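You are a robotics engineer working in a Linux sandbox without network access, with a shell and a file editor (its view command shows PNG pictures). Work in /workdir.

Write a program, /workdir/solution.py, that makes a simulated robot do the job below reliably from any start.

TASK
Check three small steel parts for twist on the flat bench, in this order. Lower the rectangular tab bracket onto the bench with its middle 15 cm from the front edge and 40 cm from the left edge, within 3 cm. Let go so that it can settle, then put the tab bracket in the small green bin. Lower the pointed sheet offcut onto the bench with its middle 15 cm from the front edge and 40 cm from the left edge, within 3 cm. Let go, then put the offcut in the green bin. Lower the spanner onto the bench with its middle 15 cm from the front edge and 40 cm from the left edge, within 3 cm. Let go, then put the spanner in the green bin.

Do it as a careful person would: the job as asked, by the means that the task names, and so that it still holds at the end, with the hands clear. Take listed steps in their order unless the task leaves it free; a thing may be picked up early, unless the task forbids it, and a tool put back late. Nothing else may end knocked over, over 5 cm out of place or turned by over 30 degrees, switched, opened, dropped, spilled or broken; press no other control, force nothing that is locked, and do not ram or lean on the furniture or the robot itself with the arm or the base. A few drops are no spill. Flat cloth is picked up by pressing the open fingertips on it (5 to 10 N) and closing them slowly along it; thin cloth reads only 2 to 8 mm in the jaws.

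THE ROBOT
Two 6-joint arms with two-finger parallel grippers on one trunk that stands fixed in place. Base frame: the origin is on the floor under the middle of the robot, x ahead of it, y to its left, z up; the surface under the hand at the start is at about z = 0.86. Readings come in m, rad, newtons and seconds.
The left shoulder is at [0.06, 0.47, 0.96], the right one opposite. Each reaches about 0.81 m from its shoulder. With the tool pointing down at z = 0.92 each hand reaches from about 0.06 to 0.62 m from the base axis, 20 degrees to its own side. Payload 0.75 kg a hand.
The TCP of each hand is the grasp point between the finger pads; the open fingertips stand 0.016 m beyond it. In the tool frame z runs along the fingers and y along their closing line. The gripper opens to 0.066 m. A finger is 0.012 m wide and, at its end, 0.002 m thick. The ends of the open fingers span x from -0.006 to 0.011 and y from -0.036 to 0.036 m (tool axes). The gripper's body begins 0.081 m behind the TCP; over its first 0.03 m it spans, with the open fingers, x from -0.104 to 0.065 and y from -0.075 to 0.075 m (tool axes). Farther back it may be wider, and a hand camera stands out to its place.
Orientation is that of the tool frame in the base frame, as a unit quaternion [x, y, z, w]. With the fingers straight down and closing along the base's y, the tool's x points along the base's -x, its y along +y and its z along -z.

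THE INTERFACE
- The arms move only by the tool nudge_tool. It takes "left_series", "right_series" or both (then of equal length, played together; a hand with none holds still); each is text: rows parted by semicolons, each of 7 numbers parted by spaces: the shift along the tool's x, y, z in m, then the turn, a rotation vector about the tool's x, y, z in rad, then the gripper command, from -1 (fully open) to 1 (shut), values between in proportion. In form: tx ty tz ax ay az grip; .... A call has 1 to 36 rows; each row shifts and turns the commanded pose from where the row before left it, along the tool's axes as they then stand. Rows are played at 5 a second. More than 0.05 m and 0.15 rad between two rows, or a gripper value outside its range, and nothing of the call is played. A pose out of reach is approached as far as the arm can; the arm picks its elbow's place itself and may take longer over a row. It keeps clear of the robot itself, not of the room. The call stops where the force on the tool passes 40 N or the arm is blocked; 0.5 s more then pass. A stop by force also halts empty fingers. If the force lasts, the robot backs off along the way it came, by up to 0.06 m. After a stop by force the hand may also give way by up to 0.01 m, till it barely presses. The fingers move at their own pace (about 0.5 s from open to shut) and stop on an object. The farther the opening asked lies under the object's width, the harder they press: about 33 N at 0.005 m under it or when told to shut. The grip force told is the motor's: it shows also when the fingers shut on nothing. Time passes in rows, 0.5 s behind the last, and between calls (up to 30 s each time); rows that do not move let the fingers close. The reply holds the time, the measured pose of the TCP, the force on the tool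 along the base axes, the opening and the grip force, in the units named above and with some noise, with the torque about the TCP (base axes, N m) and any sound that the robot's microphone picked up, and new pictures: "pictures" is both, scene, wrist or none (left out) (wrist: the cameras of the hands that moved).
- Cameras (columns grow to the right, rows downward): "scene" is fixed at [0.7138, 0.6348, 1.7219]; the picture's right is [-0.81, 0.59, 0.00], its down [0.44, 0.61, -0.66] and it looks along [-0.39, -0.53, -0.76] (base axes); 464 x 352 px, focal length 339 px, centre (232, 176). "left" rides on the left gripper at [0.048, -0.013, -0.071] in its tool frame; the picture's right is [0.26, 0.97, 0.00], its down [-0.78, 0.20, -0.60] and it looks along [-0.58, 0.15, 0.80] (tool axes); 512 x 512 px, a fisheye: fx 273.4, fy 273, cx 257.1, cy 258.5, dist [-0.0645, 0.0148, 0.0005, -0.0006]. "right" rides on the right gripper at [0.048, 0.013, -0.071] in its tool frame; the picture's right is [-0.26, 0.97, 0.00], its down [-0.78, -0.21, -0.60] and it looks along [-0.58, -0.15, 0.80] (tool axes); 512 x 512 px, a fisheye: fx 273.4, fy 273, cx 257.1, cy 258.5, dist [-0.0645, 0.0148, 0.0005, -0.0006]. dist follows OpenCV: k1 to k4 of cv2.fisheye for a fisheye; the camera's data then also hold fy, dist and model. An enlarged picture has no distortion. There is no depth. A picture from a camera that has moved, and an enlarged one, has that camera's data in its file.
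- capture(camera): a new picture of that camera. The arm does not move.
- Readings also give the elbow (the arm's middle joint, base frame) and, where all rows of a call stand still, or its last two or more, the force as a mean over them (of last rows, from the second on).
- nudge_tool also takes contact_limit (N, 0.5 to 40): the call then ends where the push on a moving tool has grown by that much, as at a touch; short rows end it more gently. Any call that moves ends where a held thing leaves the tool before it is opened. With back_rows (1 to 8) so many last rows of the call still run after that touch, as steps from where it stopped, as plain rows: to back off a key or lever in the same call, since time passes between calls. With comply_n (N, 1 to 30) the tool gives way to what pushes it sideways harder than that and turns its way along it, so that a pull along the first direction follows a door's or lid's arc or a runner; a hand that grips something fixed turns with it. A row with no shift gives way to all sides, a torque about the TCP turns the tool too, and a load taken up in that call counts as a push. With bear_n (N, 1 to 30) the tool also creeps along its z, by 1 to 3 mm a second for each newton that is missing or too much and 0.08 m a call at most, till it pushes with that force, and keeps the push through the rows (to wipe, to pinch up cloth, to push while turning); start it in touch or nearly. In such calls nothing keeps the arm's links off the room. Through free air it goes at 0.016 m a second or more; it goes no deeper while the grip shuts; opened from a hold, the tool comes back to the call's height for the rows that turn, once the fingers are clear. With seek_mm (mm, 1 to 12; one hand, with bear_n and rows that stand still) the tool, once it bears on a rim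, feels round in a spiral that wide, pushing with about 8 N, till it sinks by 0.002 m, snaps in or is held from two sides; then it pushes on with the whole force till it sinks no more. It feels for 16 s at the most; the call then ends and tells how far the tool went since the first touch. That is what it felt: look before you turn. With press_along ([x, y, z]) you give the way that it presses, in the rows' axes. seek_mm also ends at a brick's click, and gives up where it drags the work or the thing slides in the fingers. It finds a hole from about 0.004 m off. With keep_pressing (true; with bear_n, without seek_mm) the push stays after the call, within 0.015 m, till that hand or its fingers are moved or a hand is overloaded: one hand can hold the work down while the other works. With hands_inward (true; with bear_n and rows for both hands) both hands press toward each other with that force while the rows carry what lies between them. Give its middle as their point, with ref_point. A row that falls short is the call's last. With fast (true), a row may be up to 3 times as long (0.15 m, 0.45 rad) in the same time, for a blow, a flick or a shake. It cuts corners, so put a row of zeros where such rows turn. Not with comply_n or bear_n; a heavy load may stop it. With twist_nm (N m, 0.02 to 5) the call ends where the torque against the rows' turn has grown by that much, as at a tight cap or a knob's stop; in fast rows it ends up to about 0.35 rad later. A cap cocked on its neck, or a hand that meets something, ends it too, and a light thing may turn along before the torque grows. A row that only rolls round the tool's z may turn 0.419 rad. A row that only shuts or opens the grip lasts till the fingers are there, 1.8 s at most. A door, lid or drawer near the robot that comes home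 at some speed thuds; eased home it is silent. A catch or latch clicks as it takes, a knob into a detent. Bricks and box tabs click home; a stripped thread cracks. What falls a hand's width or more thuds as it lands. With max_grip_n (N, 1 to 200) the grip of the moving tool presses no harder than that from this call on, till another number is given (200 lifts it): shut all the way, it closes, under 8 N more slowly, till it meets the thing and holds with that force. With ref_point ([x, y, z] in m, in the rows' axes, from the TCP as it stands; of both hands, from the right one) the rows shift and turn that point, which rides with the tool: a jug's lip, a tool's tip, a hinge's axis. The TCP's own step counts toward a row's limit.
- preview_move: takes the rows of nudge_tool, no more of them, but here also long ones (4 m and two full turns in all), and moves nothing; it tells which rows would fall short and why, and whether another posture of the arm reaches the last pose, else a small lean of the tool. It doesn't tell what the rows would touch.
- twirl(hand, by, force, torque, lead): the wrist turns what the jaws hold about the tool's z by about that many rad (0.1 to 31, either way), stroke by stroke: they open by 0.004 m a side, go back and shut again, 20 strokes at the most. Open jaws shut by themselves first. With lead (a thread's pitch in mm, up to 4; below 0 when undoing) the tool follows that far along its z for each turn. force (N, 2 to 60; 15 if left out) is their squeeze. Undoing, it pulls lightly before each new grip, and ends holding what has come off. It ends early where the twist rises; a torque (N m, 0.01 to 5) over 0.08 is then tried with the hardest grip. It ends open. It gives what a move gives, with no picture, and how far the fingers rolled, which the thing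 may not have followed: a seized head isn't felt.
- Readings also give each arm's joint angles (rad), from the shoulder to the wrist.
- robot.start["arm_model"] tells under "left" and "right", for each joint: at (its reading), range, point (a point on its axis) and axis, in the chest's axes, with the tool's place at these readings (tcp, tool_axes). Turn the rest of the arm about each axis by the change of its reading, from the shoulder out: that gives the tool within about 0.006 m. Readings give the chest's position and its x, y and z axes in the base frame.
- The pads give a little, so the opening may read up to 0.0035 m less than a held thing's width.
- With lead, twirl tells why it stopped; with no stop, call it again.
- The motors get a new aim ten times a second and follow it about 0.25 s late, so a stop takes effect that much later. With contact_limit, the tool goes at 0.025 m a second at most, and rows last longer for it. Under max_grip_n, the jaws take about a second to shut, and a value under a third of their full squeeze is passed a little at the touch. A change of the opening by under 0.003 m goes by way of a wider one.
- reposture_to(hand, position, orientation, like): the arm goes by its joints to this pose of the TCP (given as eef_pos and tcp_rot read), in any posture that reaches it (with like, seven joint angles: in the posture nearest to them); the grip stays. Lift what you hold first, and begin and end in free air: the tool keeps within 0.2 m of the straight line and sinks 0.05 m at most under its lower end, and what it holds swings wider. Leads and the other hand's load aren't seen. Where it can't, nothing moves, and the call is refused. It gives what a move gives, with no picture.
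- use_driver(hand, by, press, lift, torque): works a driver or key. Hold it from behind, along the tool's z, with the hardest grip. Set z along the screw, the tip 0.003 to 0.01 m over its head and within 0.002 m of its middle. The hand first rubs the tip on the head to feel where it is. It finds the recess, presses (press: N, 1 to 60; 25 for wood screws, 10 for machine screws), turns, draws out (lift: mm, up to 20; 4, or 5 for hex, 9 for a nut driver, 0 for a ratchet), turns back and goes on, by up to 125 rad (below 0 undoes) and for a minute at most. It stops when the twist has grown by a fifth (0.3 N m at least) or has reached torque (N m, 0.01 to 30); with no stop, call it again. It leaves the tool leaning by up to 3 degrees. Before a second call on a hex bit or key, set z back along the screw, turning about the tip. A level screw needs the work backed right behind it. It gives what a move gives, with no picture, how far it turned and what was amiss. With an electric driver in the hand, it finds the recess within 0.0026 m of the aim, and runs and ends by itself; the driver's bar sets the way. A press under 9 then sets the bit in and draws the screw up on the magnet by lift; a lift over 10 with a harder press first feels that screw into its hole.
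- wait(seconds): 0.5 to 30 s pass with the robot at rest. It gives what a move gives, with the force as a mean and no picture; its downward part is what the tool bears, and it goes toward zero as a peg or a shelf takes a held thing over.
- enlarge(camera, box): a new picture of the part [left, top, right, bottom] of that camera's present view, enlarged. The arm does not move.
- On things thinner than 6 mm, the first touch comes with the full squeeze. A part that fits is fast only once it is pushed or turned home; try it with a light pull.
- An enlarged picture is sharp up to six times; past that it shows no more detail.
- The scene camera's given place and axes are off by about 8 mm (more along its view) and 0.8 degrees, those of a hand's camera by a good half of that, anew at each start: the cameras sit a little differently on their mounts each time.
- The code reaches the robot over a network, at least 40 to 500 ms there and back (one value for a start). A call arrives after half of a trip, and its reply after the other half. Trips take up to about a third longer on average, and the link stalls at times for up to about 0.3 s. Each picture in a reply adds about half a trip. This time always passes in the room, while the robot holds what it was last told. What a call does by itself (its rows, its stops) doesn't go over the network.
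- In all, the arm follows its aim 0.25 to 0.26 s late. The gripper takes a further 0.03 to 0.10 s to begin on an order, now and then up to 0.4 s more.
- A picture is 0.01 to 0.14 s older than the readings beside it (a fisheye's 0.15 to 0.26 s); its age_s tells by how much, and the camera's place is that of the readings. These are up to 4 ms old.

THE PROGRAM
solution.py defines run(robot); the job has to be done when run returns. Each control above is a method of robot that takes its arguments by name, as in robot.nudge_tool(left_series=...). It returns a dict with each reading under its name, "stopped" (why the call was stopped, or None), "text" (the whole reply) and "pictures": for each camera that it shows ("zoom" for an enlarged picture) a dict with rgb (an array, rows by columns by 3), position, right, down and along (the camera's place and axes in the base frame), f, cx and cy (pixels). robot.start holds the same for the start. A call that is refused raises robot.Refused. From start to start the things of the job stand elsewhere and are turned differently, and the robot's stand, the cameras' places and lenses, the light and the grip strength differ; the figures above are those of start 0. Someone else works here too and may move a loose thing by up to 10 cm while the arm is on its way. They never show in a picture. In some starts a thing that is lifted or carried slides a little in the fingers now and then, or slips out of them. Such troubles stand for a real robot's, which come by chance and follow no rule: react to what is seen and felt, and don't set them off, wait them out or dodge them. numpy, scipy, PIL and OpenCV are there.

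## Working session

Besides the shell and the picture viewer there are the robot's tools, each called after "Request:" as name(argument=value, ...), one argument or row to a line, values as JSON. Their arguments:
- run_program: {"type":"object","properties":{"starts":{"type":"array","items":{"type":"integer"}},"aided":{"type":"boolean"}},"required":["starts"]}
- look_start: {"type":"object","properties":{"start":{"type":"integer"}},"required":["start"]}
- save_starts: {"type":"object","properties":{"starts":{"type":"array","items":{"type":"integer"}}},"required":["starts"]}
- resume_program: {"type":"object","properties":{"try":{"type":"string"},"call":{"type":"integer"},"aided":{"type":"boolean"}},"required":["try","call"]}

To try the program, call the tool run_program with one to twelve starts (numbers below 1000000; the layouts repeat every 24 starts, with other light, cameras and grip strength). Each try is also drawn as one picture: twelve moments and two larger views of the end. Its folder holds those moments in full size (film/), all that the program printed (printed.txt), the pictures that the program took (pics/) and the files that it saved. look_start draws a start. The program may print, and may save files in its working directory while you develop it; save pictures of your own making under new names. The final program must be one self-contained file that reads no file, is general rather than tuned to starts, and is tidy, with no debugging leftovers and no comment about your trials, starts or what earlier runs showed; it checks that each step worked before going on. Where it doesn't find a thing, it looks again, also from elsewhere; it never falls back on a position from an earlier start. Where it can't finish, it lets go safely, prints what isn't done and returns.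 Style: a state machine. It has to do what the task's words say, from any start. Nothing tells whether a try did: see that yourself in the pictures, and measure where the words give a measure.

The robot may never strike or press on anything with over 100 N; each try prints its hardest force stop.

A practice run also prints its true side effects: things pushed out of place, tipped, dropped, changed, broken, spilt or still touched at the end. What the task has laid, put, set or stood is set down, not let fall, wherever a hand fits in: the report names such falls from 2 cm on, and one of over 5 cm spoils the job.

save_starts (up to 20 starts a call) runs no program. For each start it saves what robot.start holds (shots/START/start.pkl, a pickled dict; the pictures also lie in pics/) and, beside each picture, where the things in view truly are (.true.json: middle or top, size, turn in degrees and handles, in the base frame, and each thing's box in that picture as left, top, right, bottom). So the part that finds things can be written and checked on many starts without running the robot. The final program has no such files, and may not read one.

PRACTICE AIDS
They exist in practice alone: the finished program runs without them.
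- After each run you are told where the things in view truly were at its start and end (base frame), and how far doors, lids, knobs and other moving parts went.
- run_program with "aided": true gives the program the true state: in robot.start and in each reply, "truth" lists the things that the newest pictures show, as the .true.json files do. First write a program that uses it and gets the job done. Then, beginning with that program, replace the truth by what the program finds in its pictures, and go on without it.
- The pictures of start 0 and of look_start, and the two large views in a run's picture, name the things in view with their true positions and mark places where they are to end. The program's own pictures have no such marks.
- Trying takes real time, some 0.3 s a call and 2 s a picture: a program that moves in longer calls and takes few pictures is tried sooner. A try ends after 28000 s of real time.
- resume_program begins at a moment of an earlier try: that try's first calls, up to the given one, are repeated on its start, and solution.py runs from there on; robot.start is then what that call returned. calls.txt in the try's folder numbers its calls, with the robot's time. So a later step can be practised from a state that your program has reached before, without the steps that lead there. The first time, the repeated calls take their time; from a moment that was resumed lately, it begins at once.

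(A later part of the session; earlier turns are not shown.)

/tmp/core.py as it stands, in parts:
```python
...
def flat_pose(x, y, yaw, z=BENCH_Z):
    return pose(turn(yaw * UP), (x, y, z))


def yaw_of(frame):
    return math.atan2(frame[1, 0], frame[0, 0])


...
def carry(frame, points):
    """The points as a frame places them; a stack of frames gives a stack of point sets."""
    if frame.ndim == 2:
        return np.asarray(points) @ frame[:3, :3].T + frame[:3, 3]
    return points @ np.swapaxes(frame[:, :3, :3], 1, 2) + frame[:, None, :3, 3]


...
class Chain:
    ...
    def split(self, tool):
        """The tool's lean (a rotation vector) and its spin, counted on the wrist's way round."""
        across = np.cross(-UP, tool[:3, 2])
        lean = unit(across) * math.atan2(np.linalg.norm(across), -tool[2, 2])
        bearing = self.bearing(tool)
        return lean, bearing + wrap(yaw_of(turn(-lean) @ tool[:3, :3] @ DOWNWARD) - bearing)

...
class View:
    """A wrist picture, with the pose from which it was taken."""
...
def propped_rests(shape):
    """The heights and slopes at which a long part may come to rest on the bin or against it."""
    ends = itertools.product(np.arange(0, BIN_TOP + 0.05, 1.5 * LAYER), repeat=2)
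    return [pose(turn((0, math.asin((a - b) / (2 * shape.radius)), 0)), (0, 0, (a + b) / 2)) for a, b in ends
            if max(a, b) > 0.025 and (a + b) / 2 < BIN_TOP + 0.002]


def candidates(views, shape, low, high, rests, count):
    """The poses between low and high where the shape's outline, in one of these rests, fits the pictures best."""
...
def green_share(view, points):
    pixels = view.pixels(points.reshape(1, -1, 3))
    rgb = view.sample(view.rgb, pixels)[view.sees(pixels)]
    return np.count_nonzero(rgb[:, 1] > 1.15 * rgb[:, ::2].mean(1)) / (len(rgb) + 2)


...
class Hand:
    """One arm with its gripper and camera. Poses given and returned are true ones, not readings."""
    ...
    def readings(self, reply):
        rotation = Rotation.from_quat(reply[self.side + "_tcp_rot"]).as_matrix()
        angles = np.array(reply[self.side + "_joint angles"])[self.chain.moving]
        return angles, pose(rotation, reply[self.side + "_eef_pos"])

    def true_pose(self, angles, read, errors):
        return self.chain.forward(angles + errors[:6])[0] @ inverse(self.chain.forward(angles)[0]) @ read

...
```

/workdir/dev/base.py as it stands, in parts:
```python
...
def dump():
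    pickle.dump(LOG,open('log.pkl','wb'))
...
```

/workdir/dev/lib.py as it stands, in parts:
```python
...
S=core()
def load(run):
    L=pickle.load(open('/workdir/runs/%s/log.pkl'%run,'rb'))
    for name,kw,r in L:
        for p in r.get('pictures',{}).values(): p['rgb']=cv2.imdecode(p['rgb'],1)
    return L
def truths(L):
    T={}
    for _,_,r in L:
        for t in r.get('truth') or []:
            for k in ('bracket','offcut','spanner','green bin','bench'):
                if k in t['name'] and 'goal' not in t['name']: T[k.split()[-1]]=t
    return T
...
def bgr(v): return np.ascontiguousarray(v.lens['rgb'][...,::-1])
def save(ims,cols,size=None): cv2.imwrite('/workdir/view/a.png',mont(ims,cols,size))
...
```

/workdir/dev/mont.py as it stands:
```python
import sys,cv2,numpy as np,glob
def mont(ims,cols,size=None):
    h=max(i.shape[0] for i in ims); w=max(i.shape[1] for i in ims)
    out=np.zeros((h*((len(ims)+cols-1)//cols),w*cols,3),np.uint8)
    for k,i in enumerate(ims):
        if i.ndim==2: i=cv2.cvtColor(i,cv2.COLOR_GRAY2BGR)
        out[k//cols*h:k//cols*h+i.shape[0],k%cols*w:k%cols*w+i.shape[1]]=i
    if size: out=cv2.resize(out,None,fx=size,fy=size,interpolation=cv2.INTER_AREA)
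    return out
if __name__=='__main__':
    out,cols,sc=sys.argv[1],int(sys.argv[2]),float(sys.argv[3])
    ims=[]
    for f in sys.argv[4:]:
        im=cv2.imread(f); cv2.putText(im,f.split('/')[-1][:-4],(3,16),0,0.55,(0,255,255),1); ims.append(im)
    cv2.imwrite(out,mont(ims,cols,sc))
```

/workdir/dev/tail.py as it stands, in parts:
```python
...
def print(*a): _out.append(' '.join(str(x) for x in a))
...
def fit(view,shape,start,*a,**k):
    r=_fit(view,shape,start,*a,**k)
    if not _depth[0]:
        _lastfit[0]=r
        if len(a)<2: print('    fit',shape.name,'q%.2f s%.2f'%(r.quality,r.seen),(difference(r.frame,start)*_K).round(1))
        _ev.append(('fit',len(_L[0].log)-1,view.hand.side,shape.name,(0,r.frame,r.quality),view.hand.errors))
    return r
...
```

```bash
cd /workdir/dev && cat > dl2.py <<'EOF'
from lib import *
import re
def looks(run):
    """all look_on_bin events: (call, views, truth, bin frame)"""
    L=pickle.load(open('/workdir/runs/%s/log.pkl'%run,'rb')); E=pickle.load(open('/workdir/runs/%s/ev.pkl'%run,'rb'))
    class R: start=L[0][2]
    out=[]; tr=open('/workdir/runs/%s/trace.txt'%run).read()
    for m in re.finditer(r'\[(\d+)\] look_on_bin spanner (.)\n    search bin',tr):
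        k=int(m.group(1)); side='left' if m.group(2)=='l' else 'right'
        e=[e for e in E if e[1]>k and e[0]=='search' and e[3]=='spanner'][0]
        b=[x for x in E if x[1]<=e[1] and x[3]=='bin' and x[4] and x[4][2]>.7][-1][4][1]
        h=S.Hand(R,side); h.errors=e[5]; rs=[dict(r) for _,_,r in L[:e[1]+1] if side in r['pictures']][-3:]
        for r in rs: r['pictures']={s:dict(p,rgb=cv2.imdecode(p['rgb'],1)) for s,p in r['pictures'].items()}
        V=[S.View(h,r) for r in rs]; T=truths(L[:e[1]+1])
        out.append(dict(run=run,call=k,V=V,T=T,bin=S.flat_pose(*b[:2,3],S.yaw_of(b)),found=e[4],place=S.carry(h.true_pose(*h.readings(L[k][2]),h.errors),(0,0,S.TIP))[:2]))
    return out
if __name__=='__main__':
    ims=[]
    for a in sys.argv[1:]:
        run,k=a.split(':'); d=looks(run)[int(k)]; t=d['T']['spanner']; print(a,d['call'],d['place'],t['centre'],t['yaw'],t.get('tilt'),t['foot_top_z'])
        ims+=[bgr(v) for v in d['V']]
    save([cv2.resize(i,(400,400),interpolation=cv2.INTER_AREA) for i in ims],3)
EOF
python dl2.py 027_start1:1 027_start2:1 027_start6:1
```

```text
027_start1:1 188 [0.4439 0.0112] [0.442, 0.001, 0.913] -83.0 31 [0.863, 0.962]
027_start2:1 178 [0.4257 0.0151] [0.434, 0.012, 0.907] -67.0 27 [0.863, 0.951]
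027_start6:1 182 [0.3644 0.0506] [0.369, 0.051, 0.9] -106.0 158 [0.863, 0.938]
```

View /workdir/view/a.png

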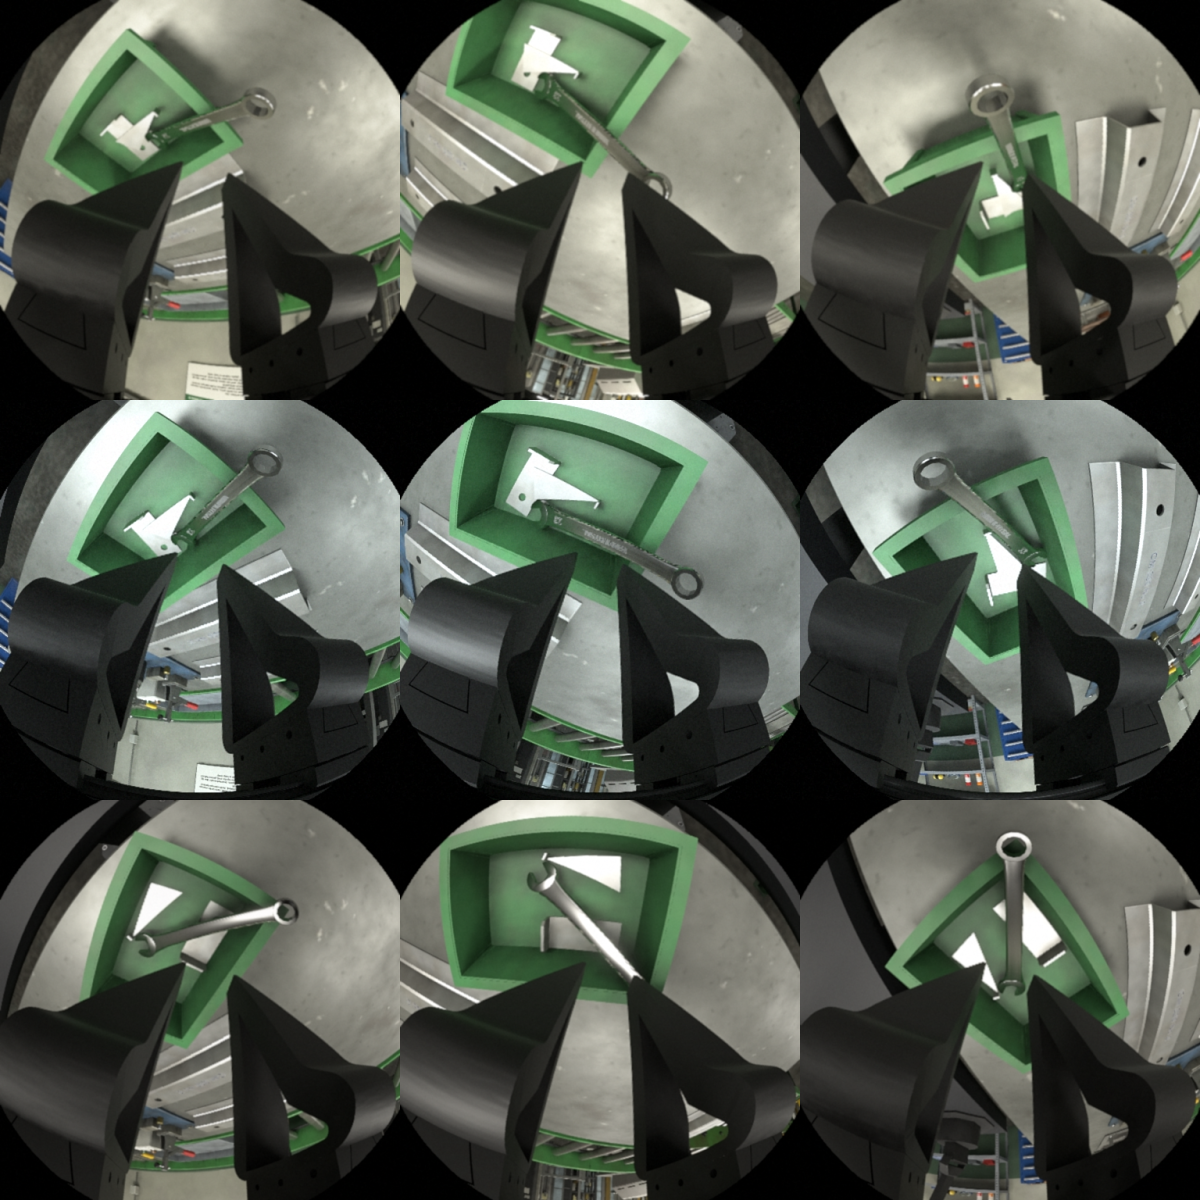

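```bash
cd /workdir/dev && cat > p3.py <<'EOF'
from dl2 import *
import multiprocessing as mp
cv2.setNumThreads(1)
def one(run):
    o=''; sh=S.SPANNER; out=[]
    for n,d in enumerate(looks(run)):
        t=d['T']['spanner']; p=d['place']; W=d['V']
        if t['centre'][2]<0.868: continue
        C=S.candidates(W,sh,p-.1,p+.1,[np.eye(4)]+S.propped_rests(sh),6); out.append((n,C))
        o+='%s:%d true %s y%s t%s\n'%(run,n,np.array(t['centre']),t['yaw'],t.get('tilt'))
        for c in C[:2]:
            F=[S.fit(v,sh,c,S.PROPPED) for v in W]
            o+='   %s y%.0f p%.0f | '%(c[:3,3].round(3),np.degrees(S.yaw_of(c)),np.degrees(np.arcsin(c[2,0])))+' '.join('q%.2f s%.1f g%.2f;'%(f.quality,f.seen,S.green_share(v,S.carry(f.frame,sh.footprint*(1,.4,1)+(0,0,.005)))) for f,v in zip(F,W))+'\n'
    pickle.dump(out,open('/tmp/cand_%s.pkl'%run,'wb'))
    return o
if __name__=='__main__':
    with mp.Pool(2) as p:
        for o in p.imap(one,sorted(os.path.basename(d) for d in glob.glob('../runs/027_*'))): print(o,end='',flush=True)
EOF
OMP_NUM_THREADS=1 python p3.py
```

```text
027_start0:1 true [ 0.443 -0.098  0.924] y-173.0 t1
   [ 0.442 -0.098  0.92 ] y-173 p0 | q0.84 s0.7 g0.17; q0.98 s1.0 g0.21; q0.81 s0.7 g0.20;
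   [ 0.472 -0.088  0.916] y-167 p28 | q0.38 s0.7 g0.16; q0.28 s1.0 g0.34; q0.33 s0.5 g0.28;
027_start1:1 true [0.442 0.001 0.913] y-83.0 t31
   [0.444 0.003 0.909] y-86 p-34 | q0.41 s1.0 g0.53; q0.55 s0.7 g0.59; q0.76 s0.8 g0.43;
   [ 0.372 -0.077  0.912] y-84 p0 | q0.36 s1.0 g0.98; q0.46 s0.5 g0.95; q0.22 s0.3 g0.81;
027_start10:0 true [ 0.348 -0.091  0.899] y78.0 t21
   [ 0.351 -0.092  0.898] y78 p20 | q0.92 s0.7 g0.32; q0.63 s0.8 g0.26; q0.71 s0.7 g0.20;
   [ 0.399 -0.072  0.912] y-57 p-31 | q0.46 s0.7 g0.78; q0.20 s0.3 g0.42; q0.31 s1.0 g0.88;
027_start13:0 true [ 0.401 -0.04   0.9  ] y-27.0 t21
   [ 0.396 -0.042  0.89 ] y-27 p-20 | q0.74 s0.7 g0.25; q0.72 s1.0 g0.38; q0.64 s0.7 g0.42;
   [ 0.318 -0.074  0.894] y-102 p-23 | q0.49 s1.0 g0.91; q0.53 s0.7 g0.86; q0.00 s0.0 g0.22;
027_start13:1 true [ 0.401 -0.041  0.9  ] y-28.0 t21
   [ 0.398 -0.041  0.898] y-29 p-20 | q0.83 s1.0 g0.31; q0.85 s0.7 g0.08; q0.65 s1.0 g0.32;
   [ 0.396 -0.031  0.879] y-35 p-7 | q0.52 s1.0 g0.29; q0.68 s0.7 g0.06; q0.15 s1.0 g0.68;
027_start2:0 true [0.427 0.105 0.899] y-61.0 t25
   [0.429 0.106 0.898] y-62 p26 | q0.83 s1.0 g0.13; q0.63 s1.0 g0.16; q0.75 s1.0 g0.15;
   [ 0.485 -0.026  0.92 ] y-76 p-5 | q0.25 s0.3 g0.73; q0.35 s1.0 g0.90; q0.28 s0.3 g0.68;
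027_start2:1 true [0.434 0.012 0.907] y-67.0 t27
   [0.438 0.009 0.901] y-67 p-28 | q0.53 s1.0 g0.48; q0.55 s1.0 g0.51; q0.44 s1.0 g0.40;
   [0.444 0.001 0.886] y-75 p-12 | q0.36 s1.0 g0.31; q0.26 s0.8 g0.30; q0.17 s1.0 g0.47;
027_start3:1 true [0.45  0.01  0.923] y-65.0 t2
   [0.457 0.008 0.92 ] y-65 p0 | q0.75 s0.7 g0.00; q0.83 s1.0 g0.13; q0.83 s0.7 g0.00;
   [ 0.469 -0.002  0.909] y-63 p-2 | q0.38 s0.7 g0.00; q0.48 s1.0 g0.19; q0.27 s0.8 g0.13;
027_start4:1 true [ 0.387 -0.098  0.87 ] y40.0 t3
   [ 0.385 -0.1    0.86 ] y40 p0 | q0.59 s1.0 g0.12; q0.60 s1.0 g0.21; q0.44 s1.0 g0.05;
   [ 0.383 -0.11   0.894] y33 p23 | q0.25 s1.0 g0.30; q0.59 s1.0 g0.36; q0.23 s0.7 g0.33;
027_start6:0 true [0.363 0.057 0.901] y-113.0 t157
   [0.364 0.056 0.901] y-113 p-23 | q0.62 s1.0 g0.25; q0.67 s1.0 g0.11; q0.51 s0.8 g0.21;
   [0.416 0.048 0.909] y-70 p-18 | q0.36 s1.0 g0.74; q0.39 s1.0 g0.83; q0.54 s0.7 g0.78;
027_start6:1 true [0.369 0.051 0.9  ] y-106.0 t158
   [0.372 0.049 0.89 ] y-106 p-20 | q0.56 s1.0 g0.13; q0.47 s0.7 g0.21; q0.55 s1.0 g0.31;
   [0.376 0.063 0.912] y-108 p37 | q0.19 s0.7 g0.27; q0.29 s0.7 g0.35; q0.38 s0.7 g0.46;
027_start7:0 true [ 0.41  -0.017  0.923] y159.0 t0
   [ 0.413 -0.02   0.92 ] y159 p0 | q0.77 s0.7 g0.08; q0.95 s0.7 g0.04; q0.54 s1.0 g0.12;
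   [ 0.333 -0.074  0.89 ] y-90 p-15 | q0.36 s1.0 g0.89; q0.39 s1.0 g0.89; q0.28 s0.3 g0.46;
027_start8:0 true [ 0.416 -0.029  0.872] y129.0 t4
   [ 0.422 -0.033  0.86 ] y130 p0 | q0.70 s0.7 g0.12; q0.56 s1.0 g0.22; q0.62 s1.0 g0.09;
   [ 0.414 -0.027  0.875] y-51 p10 | q0.42 s0.7 g0.14; q0.43 s0.8 g0.29; q0.29 s1.0 g0.10;
```

```bash
cd /workdir/runs; for k in 12 11 7; do echo "== $k"; awk '/DROP/{f=1} f' 027_start$k/trace.txt | grep -v "^    fit spanner\|^\[.*\] \(lost\|lift\|carry\)\|slipped\|in hand" | cut -c1-140 | head -75; done
```

```text
== 12
    DROP 160 d 0.094
[161] find spanner l
[161] look_on_bin spanner l
    search bin 3 [ 0.4091 -0.0354  0.8611] 147 q0.98 s0.75 p-0 r-0
    search spanner 3 [0.432  0.0916 0.86  ] 146 q0.69 s1.00 p-0 r-0
[164] choose spanner l
    plan left bin cost 0.21 grip (0.004, 0, 0.003) lean 13 open 0.036 goal [ 0.409 -0.037] 116 cpu 0.1
[164] approach spanner l
    search spanner 1 None
[165] look_around spanner l
    search spanner 1 None
    search spanner 2 None
    search spanner 3 [0.4321 0.0916 0.86  ] 145 q0.59 s1.00 p0 r-0
[169] grasp spanner l
    lower None 3 calls [-0.3 -0.4  0.   0.5 -0.9  1.7] F [3.8, -2.2, 5.6]
    touch True 3 calls [ -0.2  -0.2  -0.2   0.2  -0.4 -11.2] tip 2.8 F [6.4, -5.2, 7.5]
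    DROP 183 d 0.082
[184] find spanner l
[184] look_on_bin spanner l
    search bin 3 [ 0.4087 -0.0362  0.8612] -32 q0.98 s0.75 p0 r0
    search spanner 3 [0.4418 0.0463 0.86  ] 162 q0.67 s1.00 p-0 r-0
[187] choose spanner l
    plan left bin cost 3.96 grip (0.004, 0, 0.003) lean 13 open 0.036 goal [ 0.409 -0.038] 117 cpu 1.0
[187] approach spanner l
    search spanner 1 [0.4426 0.0462 0.86  ] 162 q0.59 s1.00 p-0 r-0
[188] grasp spanner l
    lower None 3 calls [ 2.2  2.9 -0.3 -9.7 -0.7 -9.6] F [10.4, -8.5, 17.6]
    touch True 2 calls [ 0.1 -0.   0.4 -0.1  0.3 -0. ] tip 3.1 F [-4.2, 8.5, 7.5]
[196] try_again spanner l
[199] choose spanner l
    plan left aside cost 4.03 grip (0.004, 0, 0.003) lean 0 open 0.029 goal [0.404 0.12 ] 135 cpu 1.0
[199] approach spanner l
    search spanner 1 [0.4423 0.0461 0.86  ] 162 q0.74 s1.00 p0 r-0
[200] grasp spanner l
    lower None 3 calls [-0.6 -0.3 -0.2 -0.3 -1.3  1.2] F [-21.2, 22.8, -2.5]
    touch True 4 calls [ -0.5  -0.7   0.    1.1  -1.2 -11.2] tip 1.2 F [-9.1, 8.4, 4.6]
[214] set_down spanner l
    lower None 7 calls [ 0.2 -0.  -0.1 -1.7  1.4  1.7] F [3.6, -2.2, 5.1]
    touch True 4 calls [ -0.2  -0.1  -0.1   0.   -1.1 -11.9] tip 0.7 F [0.2, 1.3, 8.4]
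[229] verify_on_bench spanner l
    search spanner 1 None
[229] look_around spanner l
    search spanner 1 [0.4019 0.1215 0.86  ] 135 q0.72 s1.00 p0 r0
[230] choose spanner l
    plan left bin cost 0.61 grip (0.004, 0, 0.003) lean 13 open 0.036 goal [ 0.409 -0.038] 117 cpu 0.1
[230] approach spanner l
    search spanner 1 [0.4018 0.1204 0.86  ] 135 q0.68 s1.00 p0 r-0
[231] grasp spanner l
    lower None 3 calls [ 0.3  0.4  0.3 -1.9  0.8 -0.1] F [3.7, -1.3, 6.2]
    touch True 3 calls [-0.1 -0.1 -0.1 -0.3 -0.5 -9.1] tip 2.4 F [2.6, -0.9, 8.6]
[244] aim_at_bin spanner l
    fit bin q0.10 s0.75 [ 0.  -0.  -2.4  2.7 -1.5 -0.7]
    search bin 1 None
[244] look_around spanner l
    search bin 1 None
    search bin 2 None
    search bin 3 None
[247] put_back spanner l
[248] set_down spanner l
    lower None 6 calls [ 0.5  0.2 -0.2 -2.3  1.1  1.2] F [3.0, -3.4, 4.6]
    touch True 4 calls [ -0.4  -0.2  -0.    0.7  -0.8 -11.6] tip 2.8 F [1.1, -1.0, 9.4]
[262] find_bin spanner l
[262] look_around spanner l
    search bin 1 [ 0.4188 -0.0859  0.8616] -19 q0.97 s0.75 p0 r-0
[263] find spanner l
[263] look_on_bin spanner l
[263] look_around spanner l
    search spanner 1 [0.4002 0.1215 0.86  ] 135 q0.68 s1.00 p0 r0
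[264] choose spanner l
    plan left aside cost 1.84 grip (0.004, 0, 0.003) lean 0 open 0.036 goal [0.344 0.06 ] 60 cpu 0.7
[264] approach spanner l
    search spanner 1 [0.4011 0.1209 0.86  ] 135 q0.70 s1.00 p0 r0
[265] grasp spanner l
    lower None 3 calls [ 0.1  0.   0.3  0.9 -0.8 -0.6] F [3.2, -3.1, 5.4]
    touch True 3 calls [-0.1 -0.2  0.   0.5 -0.6 -9.3] tip 0.5 F [2.6, -0.3, 8.1]
== 11
    DROP 163 d 0.123
[164] find spanner l
[164] look_on_bin spanner l
    search bin 3 None
    search spanner 3 [0.3403 0.0872 0.86  ] -10 q0.71 s1.00 p0 r0
[167] choose spanner l
    plan left bin cost 4.05 grip (0.004, 0, 0.003) lean 7 open 0.036 goal [ 0.299 -0.03 ] 64 cpu 0.9
[167] approach spanner l
    search spanner 1 [0.3412 0.087  0.86  ] -10 q0.73 s1.00 p-0 r0
[168] grasp spanner l
a move was cut short: stopped in row 2 (left hand): the force on the tool passed its limit at 40 N (the readings are from after the stop); t
[171] recover spanner l
[171] find spanner l
[171] look_on_bin spanner l
    search bin 3 [ 0.3004 -0.0306  0.8612] 95 q0.92 s0.75 p-0 r0
    search spanner 3 [0.3419 0.0876 0.86  ] -10 q0.76 s1.00 p-0 r0
[175] choose spanner l
    plan left bin cost 4.01 grip (0.004, 0, 0.003) lean 13 open 0.024 goal [ 0.299 -0.032] 64 cpu 1.0
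[175] approach spanner l
    search spanner 1 [0.3414 0.0874 0.86  ] -10 q0.73 s1.00 p-0 r0
[176] grasp spanner l
    lower None 2 calls [-0.3 -0.7  0.1  3.7  2.4 30.3] F [-4.6, 19.8, 22.2]
    touch True 6 calls [  2.    2.2  -1.2 -12.2  -4.7  -9.8] tip 32.8 F [-1.5, 4.2, 8.2]
[187] try_again spanner l
[189] choose spanner l
    plan left bin cost 3.89 grip (0.004, 0, 0.003) lean 0 open 0.036 goal [ 0.299 -0.032] 64 cpu 1.2
[189] approach spanner l
    search spanner 1 [0.341  0.0873 0.86  ] -10 q0.77 s1.00 p-0 r0
[190] grasp spanner l
    lower None 4 calls [ 0.2  0.   0.1 -0.6 -0.2 -1.9] F [2.4, -1.4, 7.1]
    touch True 3 calls [-0.4 -0.2  0.   0.5 -1.4 -2.1] tip 6.6 F [1.4, 1.2, 7.5]
[202] try_again spanner l
[204] choose spanner l
    plan left bin cost 4.07 grip (0.004, 0, 0.003) lean 7 open 0.029 goal [ 0.299 -0.032] 64 cpu 1.2
[204] approach spanner l
    search spanner 1 [0.3419 0.1029 0.86  ] -12 q0.68 s0.83 p0 r0
[205] choose spanner l
    plan left bin cost 1.08 grip (0.004, 0, 0.003) lean 13 open 0.024 goal [ 0.299 -0.032] 64 cpu 0.2
[205] approach spanner l
    search spanner 1 None
[206] look_around spanner l
    search spanner 1 [0.3431 0.1024 0.86  ] -12 q0.71 s1.00 p0 r0
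[208] grasp spanner l
    lower None 3 calls [ 0.4  0.   0.  -0.2  0.5 -0.9] F [3.2, -2.3, 5.4]
    touch True 4 calls [ -0.2  -0.1  -0.2  -0.1  -0.2 -10.1] tip 1.3 F [4.7, -4.5, 8.9]
    DROP 223 d 0.143
[224] find spanner l
[224] look_on_bin spanner l
    search bin 3 None
    search spanner 3 [0.3421 0.1018 0.86  ] -11 q0.73 s1.00 p0 r0
[227] choose spanner l
    plan left bin cost 1.22 grip (0.004, 0, 0.003) lean 13 open 0.020 goal [ 0.299 -0.032] 64 cpu 0.2
[227] approach spanner l
    search spanner 1 [0.3422 0.1019 0.86  ] -12 q0.72 s1.00 p-0 r0
[228] grasp spanner l
    lower None 3 calls [ 0.   0.1 -0.2  0.1 -0.3 -0.1] F [2.1, -2.4, 5.4]
    touch True 4 calls [ -0.3  -0.1  -0.1   0.4  -1.1 -10.3] tip 1.3 F [3.5, -3.6, 8.4]
[242] aim_at_bin spanner l
    fit bin q0.31 s0.75 [-0.   0.  -5.2  3.2 -0.6  0.5]
    search bin 1 [ 0.291  -0.0543  0.861 ] 89 q0.96 s0.75 p-0 r0
[242] plan_anew spanner l
[243] aim_at_bin spanner l
    fit bin q0.99 s0.75 [-0.   0.  -0.1  0.1  0.   1.4]
    lower None 3 calls [ 0.5  0.5  0.1  0.4  1.  -7.8] F [14.1, -25.4, 2.8]
[246] set_down spanner l
    lower None 6 calls [ 0.1  0.1 -0.1 -0.4  0.2 -1.2] F [-6.6, 10.7, 0.9]
    touch True 3 calls [-0.3  0.1  0.4  0.6 -1.4 -7.7] tip 8.1 F [0.5, -2.7, 8.0]
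[259] verify_in_bin spanner l
    fit bin q0.99 s0.75 [-0.  -0.  -0.1  2.3  1.7  1.1]
    search spanner 1 None
[259] look_around spanner l
    search spanner 1 None
    search spanner 2 [ 0.2937 -0.0545  0.865 ] 58 q0.62 s1.00 p-0 r-0
the spanner is in the bin
== 7
    DROP 173 d 0.077
[174] find spanner l
[174] look_on_bin spanner l
    search bin 3 [ 0.3971 -0.0873  0.8596] 91 q0.85 s1.00 p-0 r0
    search spanner 3 [ 0.4117 -0.0186  0.9204] 159 q0.91 s0.67 p0 r3
[177] choose spanner l
    plan left aside cost 2.88 grip (np.float64(-0.02), 0, 0.003) lean 18 open 0.024 goal [0.405 0.12 ] 135 cpu 2.1
[177] approach spanner l
[178] grasp spanner l
    lower None 3 calls [-2.2 -1.7 -0.6 -1.3  0.1  0.6] F [-13.7, 20.9, -2.4]
    lower None 2 calls [-0.7 -0.8 -0.4 -0.5 -0.  -4. ] F [-18.3, 27.0, -4.8]
[186] try_again spanner l
[188] choose spanner l
    plan left aside cost 3.17 grip (np.float64(0.039999999999999994), 0, 0.003) lean 7 open 0.036 goal [0.405 0.12 ] 135 cpu 0.8
[188] approach spanner l
[189] grasp spanner l
    lower None 4 calls [-0.3 -0.5 -0.1 -0.9  0.1 -2.5] F [-15.9, 25.6, -6.5]
    lower None 2 calls [ 0.1  0.2 -0.2 -0.1  0.8 -1.6] F [3.2, -2.8, 5.7]
[202] set_down spanner l
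    lower None 10 calls [ 0.2  0.3  0.  -1.7  0.9 -2.7] F [1.0, -1.9, 5.4]
    touch True 4 calls [-0.1 -0.1  0.1  0.4  0.8 -7.6] tip 0.6 F [0.8, -2.7, 9.1]
[220] verify_on_bench spanner l
    search spanner 1 None
[220] look_around spanner l
    search spanner 1 [0.403  0.1225 0.86  ] 136 q0.59 s1.00 p0 r-0
[221] choose spanner l
    plan left bin cost 1.62 grip (0.004, 0, 0.003) lean 13 open 0.036 goal [ 0.399 -0.088] 122 cpu 0.1
[221] approach spanner l
    search spanner 1 [0.4044 0.1218 0.86  ] 135 q0.71 s1.00 p0 r0
[222] grasp spanner l
    lower None 3 calls [ 0.1  0.2 -0.  -0.8  2.  -1.1] F [0.5, 0.2, 4.9]
    touch True 4 calls [-0.  -0.1  0.1  0.1 -0.2 -9.3] tip 1.4 F [-0.4, 0.6, 9.9]
    DROP 237 d 0.164
[238] find spanner l
[238] look_on_bin spanner l
    search bin 3 None
    search spanner 3 [0.4015 0.0738 0.86  ] 135 q0.78 s1.00 p0 r-0
[241] choose spanner l
    plan left bin cost 1.62 grip (0.004, 0, 0.003) lean 13 open 0.036 goal [ 0.399 -0.088] 122 cpu 0.1
[241] approach spanner l
    search spanner 1 [0.402  0.0749 0.86  ] 135 q0.60 s1.00 p0 r-0
[242] grasp spanner l
    lower None 3 calls [ 0.5  0.3  0.1 -1.1  1.7 -1.9] F [2.2, -2.1, 5.7]
    touch True 3 calls [-0.1 -0.1  0.   0.9 -0.5 -8.6] tip 1.3 F [2.2, -1.5, 8.4]
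[255] aim_at_bin spanner l
    fit bin q0.24 s1.00 [-0.  -0.   0.2  0.4 -2.1  0.6]
    search bin 1 [ 0.3789 -0.0944  0.8592] 80 q0.99 s0.75 p-0 r0
[255] plan_anew spanner l
[256] aim_at_bin spanner l
    fit bin q0.97 s1.00 [-0.   0.  -0.   0.1 -0.3  0.4]
    lower None 5 calls [-12.4  -7.    0.3  -1.7   2.8  -2.2] F [10.9, -18.2, 4.7]
[261] set_down spanner l
    lower None 6 calls [-8.3 -5.   0.6 -1.3  3.3 -4.5] F [-9.0, 15.6, -1.1]
    touch True 6 calls [ -0.5  -0.4  -0.1   1.3  -2.1 -16.9] tip 11.3 F [-0.2, 1.0, 8.3]
[277] verify_in_bin spanner l
    fit bin q0.95 s0.75 [-0.1  0.1  1.2 -0.  -0.9  0.8]
    search spanner 1 None
[277] look_around spanner l
    search spanner 1 None
    search spanner 2 None
    search spanner 3 [ 0.3851 -0.1044  0.865 ] 113 q0.58 s1.00 p-0 r-0
the spanner is in the bin
```

```bash
cd /workdir/dev && cat > tb.py <<'EOF'
from lib import *
# when did things truly move
for run in sys.argv[1:]:
    L=pickle.load(open('/workdir/runs/%s/log.pkl'%run,'rb')); last={}; o=[]
    for k,(_,_,r) in enumerate(L):
        for t in r.get('truth') or []:
            if 'green bin' in t['name'] and 'goal' not in t['name']:
                c=np.array(t['centre'])
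                if 'b' not in last or np.linalg.norm(c-last['b'])>.003: o.append('%d:%s y%s'%(k,c[:2],t['yaw'])); last['b']=c
    print(run,' '.join(o))
EOF
python tb.py 027_start{0,2,3,6,7,11,12,13}; awk '/DROP/{f=1} f' ../runs/027_start7/trace.txt | sed -n 7,40p | cut -c1-140;  echo; awk '/DROP/{f=1} f' ../runs/027_start13/trace.txt | grep -v "^\[.*\] \(lost\|lift\|carry\)\|slipped"| cut -c1-140 | head -70
```

```text
027_start0 0:[ 0.449 -0.111] y-169.0
027_start2 0:[ 0.422 -0.044] y100.0
027_start3 0:[ 0.433 -0.058] y-25.0 116:[ 0.432 -0.061] y-26.0
027_start6 0:[0.364 0.009] y-67.0
027_start7 0:[ 0.396 -0.085] y91.0 199:[ 0.381 -0.092] y81.0 200:[ 0.377 -0.093] y80.0
027_start11 0:[ 0.305 -0.032] y96.0 169:[ 0.308 -0.029] y95.0 171:[ 0.305 -0.031] y95.0 177:[ 0.309 -0.03 ] y94.0 179:[ 0.307 -0.032] y94.0 181:[ 0.304 -0.034] y95.0 182:[ 0.3   -0.043] y94.0 193:[ 0.299 -0.047] y92.0 194:[ 0.297 -0.05 ] y91.0 197:[ 0.296 -0.053] y90.0 257:[ 0.3   -0.055] y89.0 258:[ 0.298 -0.052] y89.0
027_start12 0:[ 0.41 -0.04] y-32.0 114:[ 0.41  -0.037] y-32.0 189:[ 0.413 -0.04 ] y-32.0 191:[ 0.416 -0.039] y-31.0 192:[ 0.418 -0.027] y-23.0 197:[ 0.409 -0.028] y-20.0 198:[ 0.414 -0.025] y-20.0 199:[ 0.411 -0.023] y-18.0 200:[ 0.424 -0.018] y-20.0 201:[ 0.435 -0.022] y-20.0 202:[ 0.435 -0.024] y-19.0 203:[ 0.439 -0.032] y-19.0 204:[ 0.419 -0.087] y-18.0
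027_start13 0:[ 0.413 -0.072] y-12.0
    search spanner 3 [ 0.4117 -0.0186  0.9204] 159 q0.91 s0.67 p0 r3
[177] choose spanner l
    plan left aside cost 2.88 grip (np.float64(-0.02), 0, 0.003) lean 18 open 0.024 goal [0.405 0.12 ] 135 cpu 2.1
[177] approach spanner l
    fit spanner q0.72 s0.67 [ 1.7 -1.2 -1.1 -2.1  0.8 -0.8]
[178] grasp spanner l
    fit spanner q0.65 s0.67 [ 1.8 -1.2  0.   1.8 -0.2 -1.9]
    lower None 3 calls [-2.2 -1.7 -0.6 -1.3  0.1  0.6] F [-13.7, 20.9, -2.4]
    fit spanner q0.84 s0.50 [-1.4  1.  -0.1 -0.   0.1  0.6]
    lower None 2 calls [-0.7 -0.8 -0.4 -0.5 -0.  -4. ] F [-18.3, 27.0, -4.8]
    fit spanner q0.87 s0.67 [-3.8  3.   0.1  2.3 -1.5  0.7]
[186] try_again spanner l
[188] choose spanner l
    plan left aside cost 3.17 grip (np.float64(0.039999999999999994), 0, 0.003) lean 7 open 0.036 goal [0.405 0.12 ] 135 cpu 0.8
[188] approach spanner l
    fit spanner q0.58 s1.00 [ 4.  -0.3  0.5 -1.5  0.4  0.7]
[189] grasp spanner l
    fit spanner q0.69 s1.00 [ 0.9 -0.7  0.  -0.7  0.3  0.5]
    lower None 4 calls [-0.3 -0.5 -0.1 -0.9  0.1 -2.5] F [-15.9, 25.6, -6.5]
    fit spanner q0.83 s1.00 [ 0.  -0.5  0.   0.2 -0.  -0. ]
    lower None 2 calls [ 0.1  0.2 -0.2 -0.1  0.8 -1.6] F [3.2, -2.8, 5.7]
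    fit spanner q0.84 s1.00 [ 0.3 -0.3 -0.2  0.  -0.2 -0.2]
[199] lift spanner l
    in hand q0.70 s0.83 0.0152 23.2 [-0.  -0.3  0.6 -0.7 -1.2 -1.6] h 83
[201] carry_over spanner l
    in hand q0.68 s0.67 0.0152 22.9 [ 0.  -0.1  0.7 -1.  -1.1 -1.7] h 94
[202] set_down spanner l
    lower None 10 calls [ 0.2  0.3  0.  -1.7  0.9 -2.7] F [1.0, -1.9, 5.4]
    touch True 4 calls [-0.1 -0.1  0.1  0.4  0.8 -7.6] tip 0.6 F [0.8, -2.7, 9.1]
    in hand q0.90 s0.50 0.0152 23.2 [ 0.  -0.1  0.7 -1.  -1.1 -1.7] h 1
[220] verify_on_bench spanner l
    search spanner 1 None
[220] look_around spanner l
    search spanner 1 [0.403  0.1225 0.86  ] 136 q0.59 s1.00 p0 r-0

    DROP 176 d 0.055
[177] find spanner l
[177] look_on_bin spanner l
    search bin 3 [ 0.4082 -0.073   0.8607] -12 q0.95 s1.00 p0 r-0
    search spanner 3 [ 0.3937 -0.0414  0.8941] -28 q0.72 s0.67 p-21 r-3
[180] choose spanner l
    cal 127 [ 0.6  0.  -0.1 -1.6  0.6 -0.7 -0.1  0.1  0.1 -2.3  0.6  0. ]
    cal 547 [ 0.7 -0.  -0.  -1.9  0.7 -0.6 -0.3  0.   0.  -2.1 -0.4 -0. ]
    search bin 12 [ 0.4099 -0.0727  0.8616] -12 q0.95 s1.00 p0 r0
    search spanner 12 None
    plan right bin cost 1.46 grip (np.float64(0.004), 0, 0.003) lean 7 open 0.024 goal [ 0.407 -0.075] 19 cpu 20.8
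[193] choose spanner r
    plan right bin cost 1.33 grip (np.float64(0.004), 0, 0.003) lean 7 open 0.024 goal [ 0.409 -0.075] 19 cpu 0.2
[193] approach spanner r
    fit spanner q0.63 s1.00 [-11.4   4.2   5.4   0.3   0.7  -2.1]
[194] grasp spanner r
    fit spanner q0.86 s1.00 [10.2 -3.8 -4.4  2.1  0.2  5.7]
[195] try_again spanner r
[197] choose spanner r
    plan right bin cost 1.96 grip (np.float64(0.015999999999999997), 0, 0.003) lean 18 open 0.024 goal [ 0.411 -0.071] -161 cpu 1.0
[197] approach spanner r
    fit spanner q0.71 s1.00 [ 4.3 -2.8 -1.7  0.5  1.5 -0.4]
[198] grasp spanner r
    fit spanner q0.79 s1.00 [-0.4 -0.3 -0.  -0.4 -0.2 -0.3]
    lower None 4 calls [-0.2  0.3  0.4 -0.9 -0.8 -5.7] F [18.6, 21.5, 2.4]
    fit spanner q0.81 s1.00 [ 1.8 -1.4 -0.8 -0.3  0.2  0.7]
    lower None 1 calls [-0.6  0.6 -0.1 -1.7 -1.5 -7. ] F [19.9, 22.9, 0.1]
    fit spanner q0.83 s1.00 [ 1.7  0.1 -0.4  0.4 -0.3  0.2]
    in hand q0.94 s0.67 0.0112 32.9 [ 0.   0.1 -0.4  0.1 -0.2 -7.4] h 101
    DROP 211 d 0.046
[212] find spanner r
[212] look_on_bin spanner r
    search bin 3 [ 0.4106 -0.0725  0.8615] 168 q0.92 s1.00 p-0 r0
    search spanner 3 [ 0.3969 -0.0392  0.8944] -29 q0.82 s1.00 p-19 r2
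[215] choose spanner r
    plan right bin cost 1.22 grip (np.float64(0.004), 0, 0.003) lean 7 open 0.024 goal [ 0.409 -0.075] 19 cpu 0.3
[215] approach spanner r
    fit spanner q0.73 s1.00 [-1.8  1.8  1.5 -0.  -1.3  1.4]
[216] grasp spanner r
    fit spanner q0.82 s1.00 [-1.2  1.7  0.4 -0.4 -0.8  1.5]
    lower None 3 calls [ 3.  -2.3 -1.9 -0.2 -0.  -1.8] F [0.5, -0.1, 3.7]
    fit spanner q0.91 s1.00 [-1.9  1.   0.9  0.1 -0.2  0.1]
    lower None 1 calls [ 3.8 -3.5 -2.7  0.4 -0.7  1.6] F [-23.2, -19.1, -2.7]
    fit spanner q0.90 s1.00 [-0.6  0.5  0.3  0.3 -0.3  0.4]
    in hand q0.87 s0.67 0.0125 32.6 [-0.   1.  -0.   0.3 -0.4  0.8] h 107
    in hand q0.90 s1.00 0.0125 33.1 [ 0.1  0.9 -0.6  0.4  0.2  0.9] h 92
[227] aim_at_bin spanner r
    fit bin q0.91 s0.75 [ 0.  -0.   0.  -0.4  0.7  1.6]
    lower None 3 calls [ 0.5 -0.3 -0.1 -0.6 -0.6 -1.1] F [-21.4, -22.9, -7.1]
[230] set_down spanner r
    lower None 5 calls [ 0.2 -0.4 -0.1  1.1  0.5  1.8] F [4.9, 5.0, 6.2]
    touch True 4 calls [ 0.4  0.2  0.2  0.3  0.6 -7.8] tip 9.9 F [7.0, 7.5, 12.8]
    in hand q0.80 s0.67 0.0125 33.5 [ 0.1 -0.9 -0.4  0.6  0.6  1.3] h 10
[243] verify_in_bin spanner r
    fit bin q0.98 s0.75 [ 0.  -0.1  0.6  0.9  0.2  2. ]
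    search spanner 1 [ 0.4085 -0.0732  0.865 ] 19 q0.59 s1.00 p-0 r0
the spanner is in the bin
```

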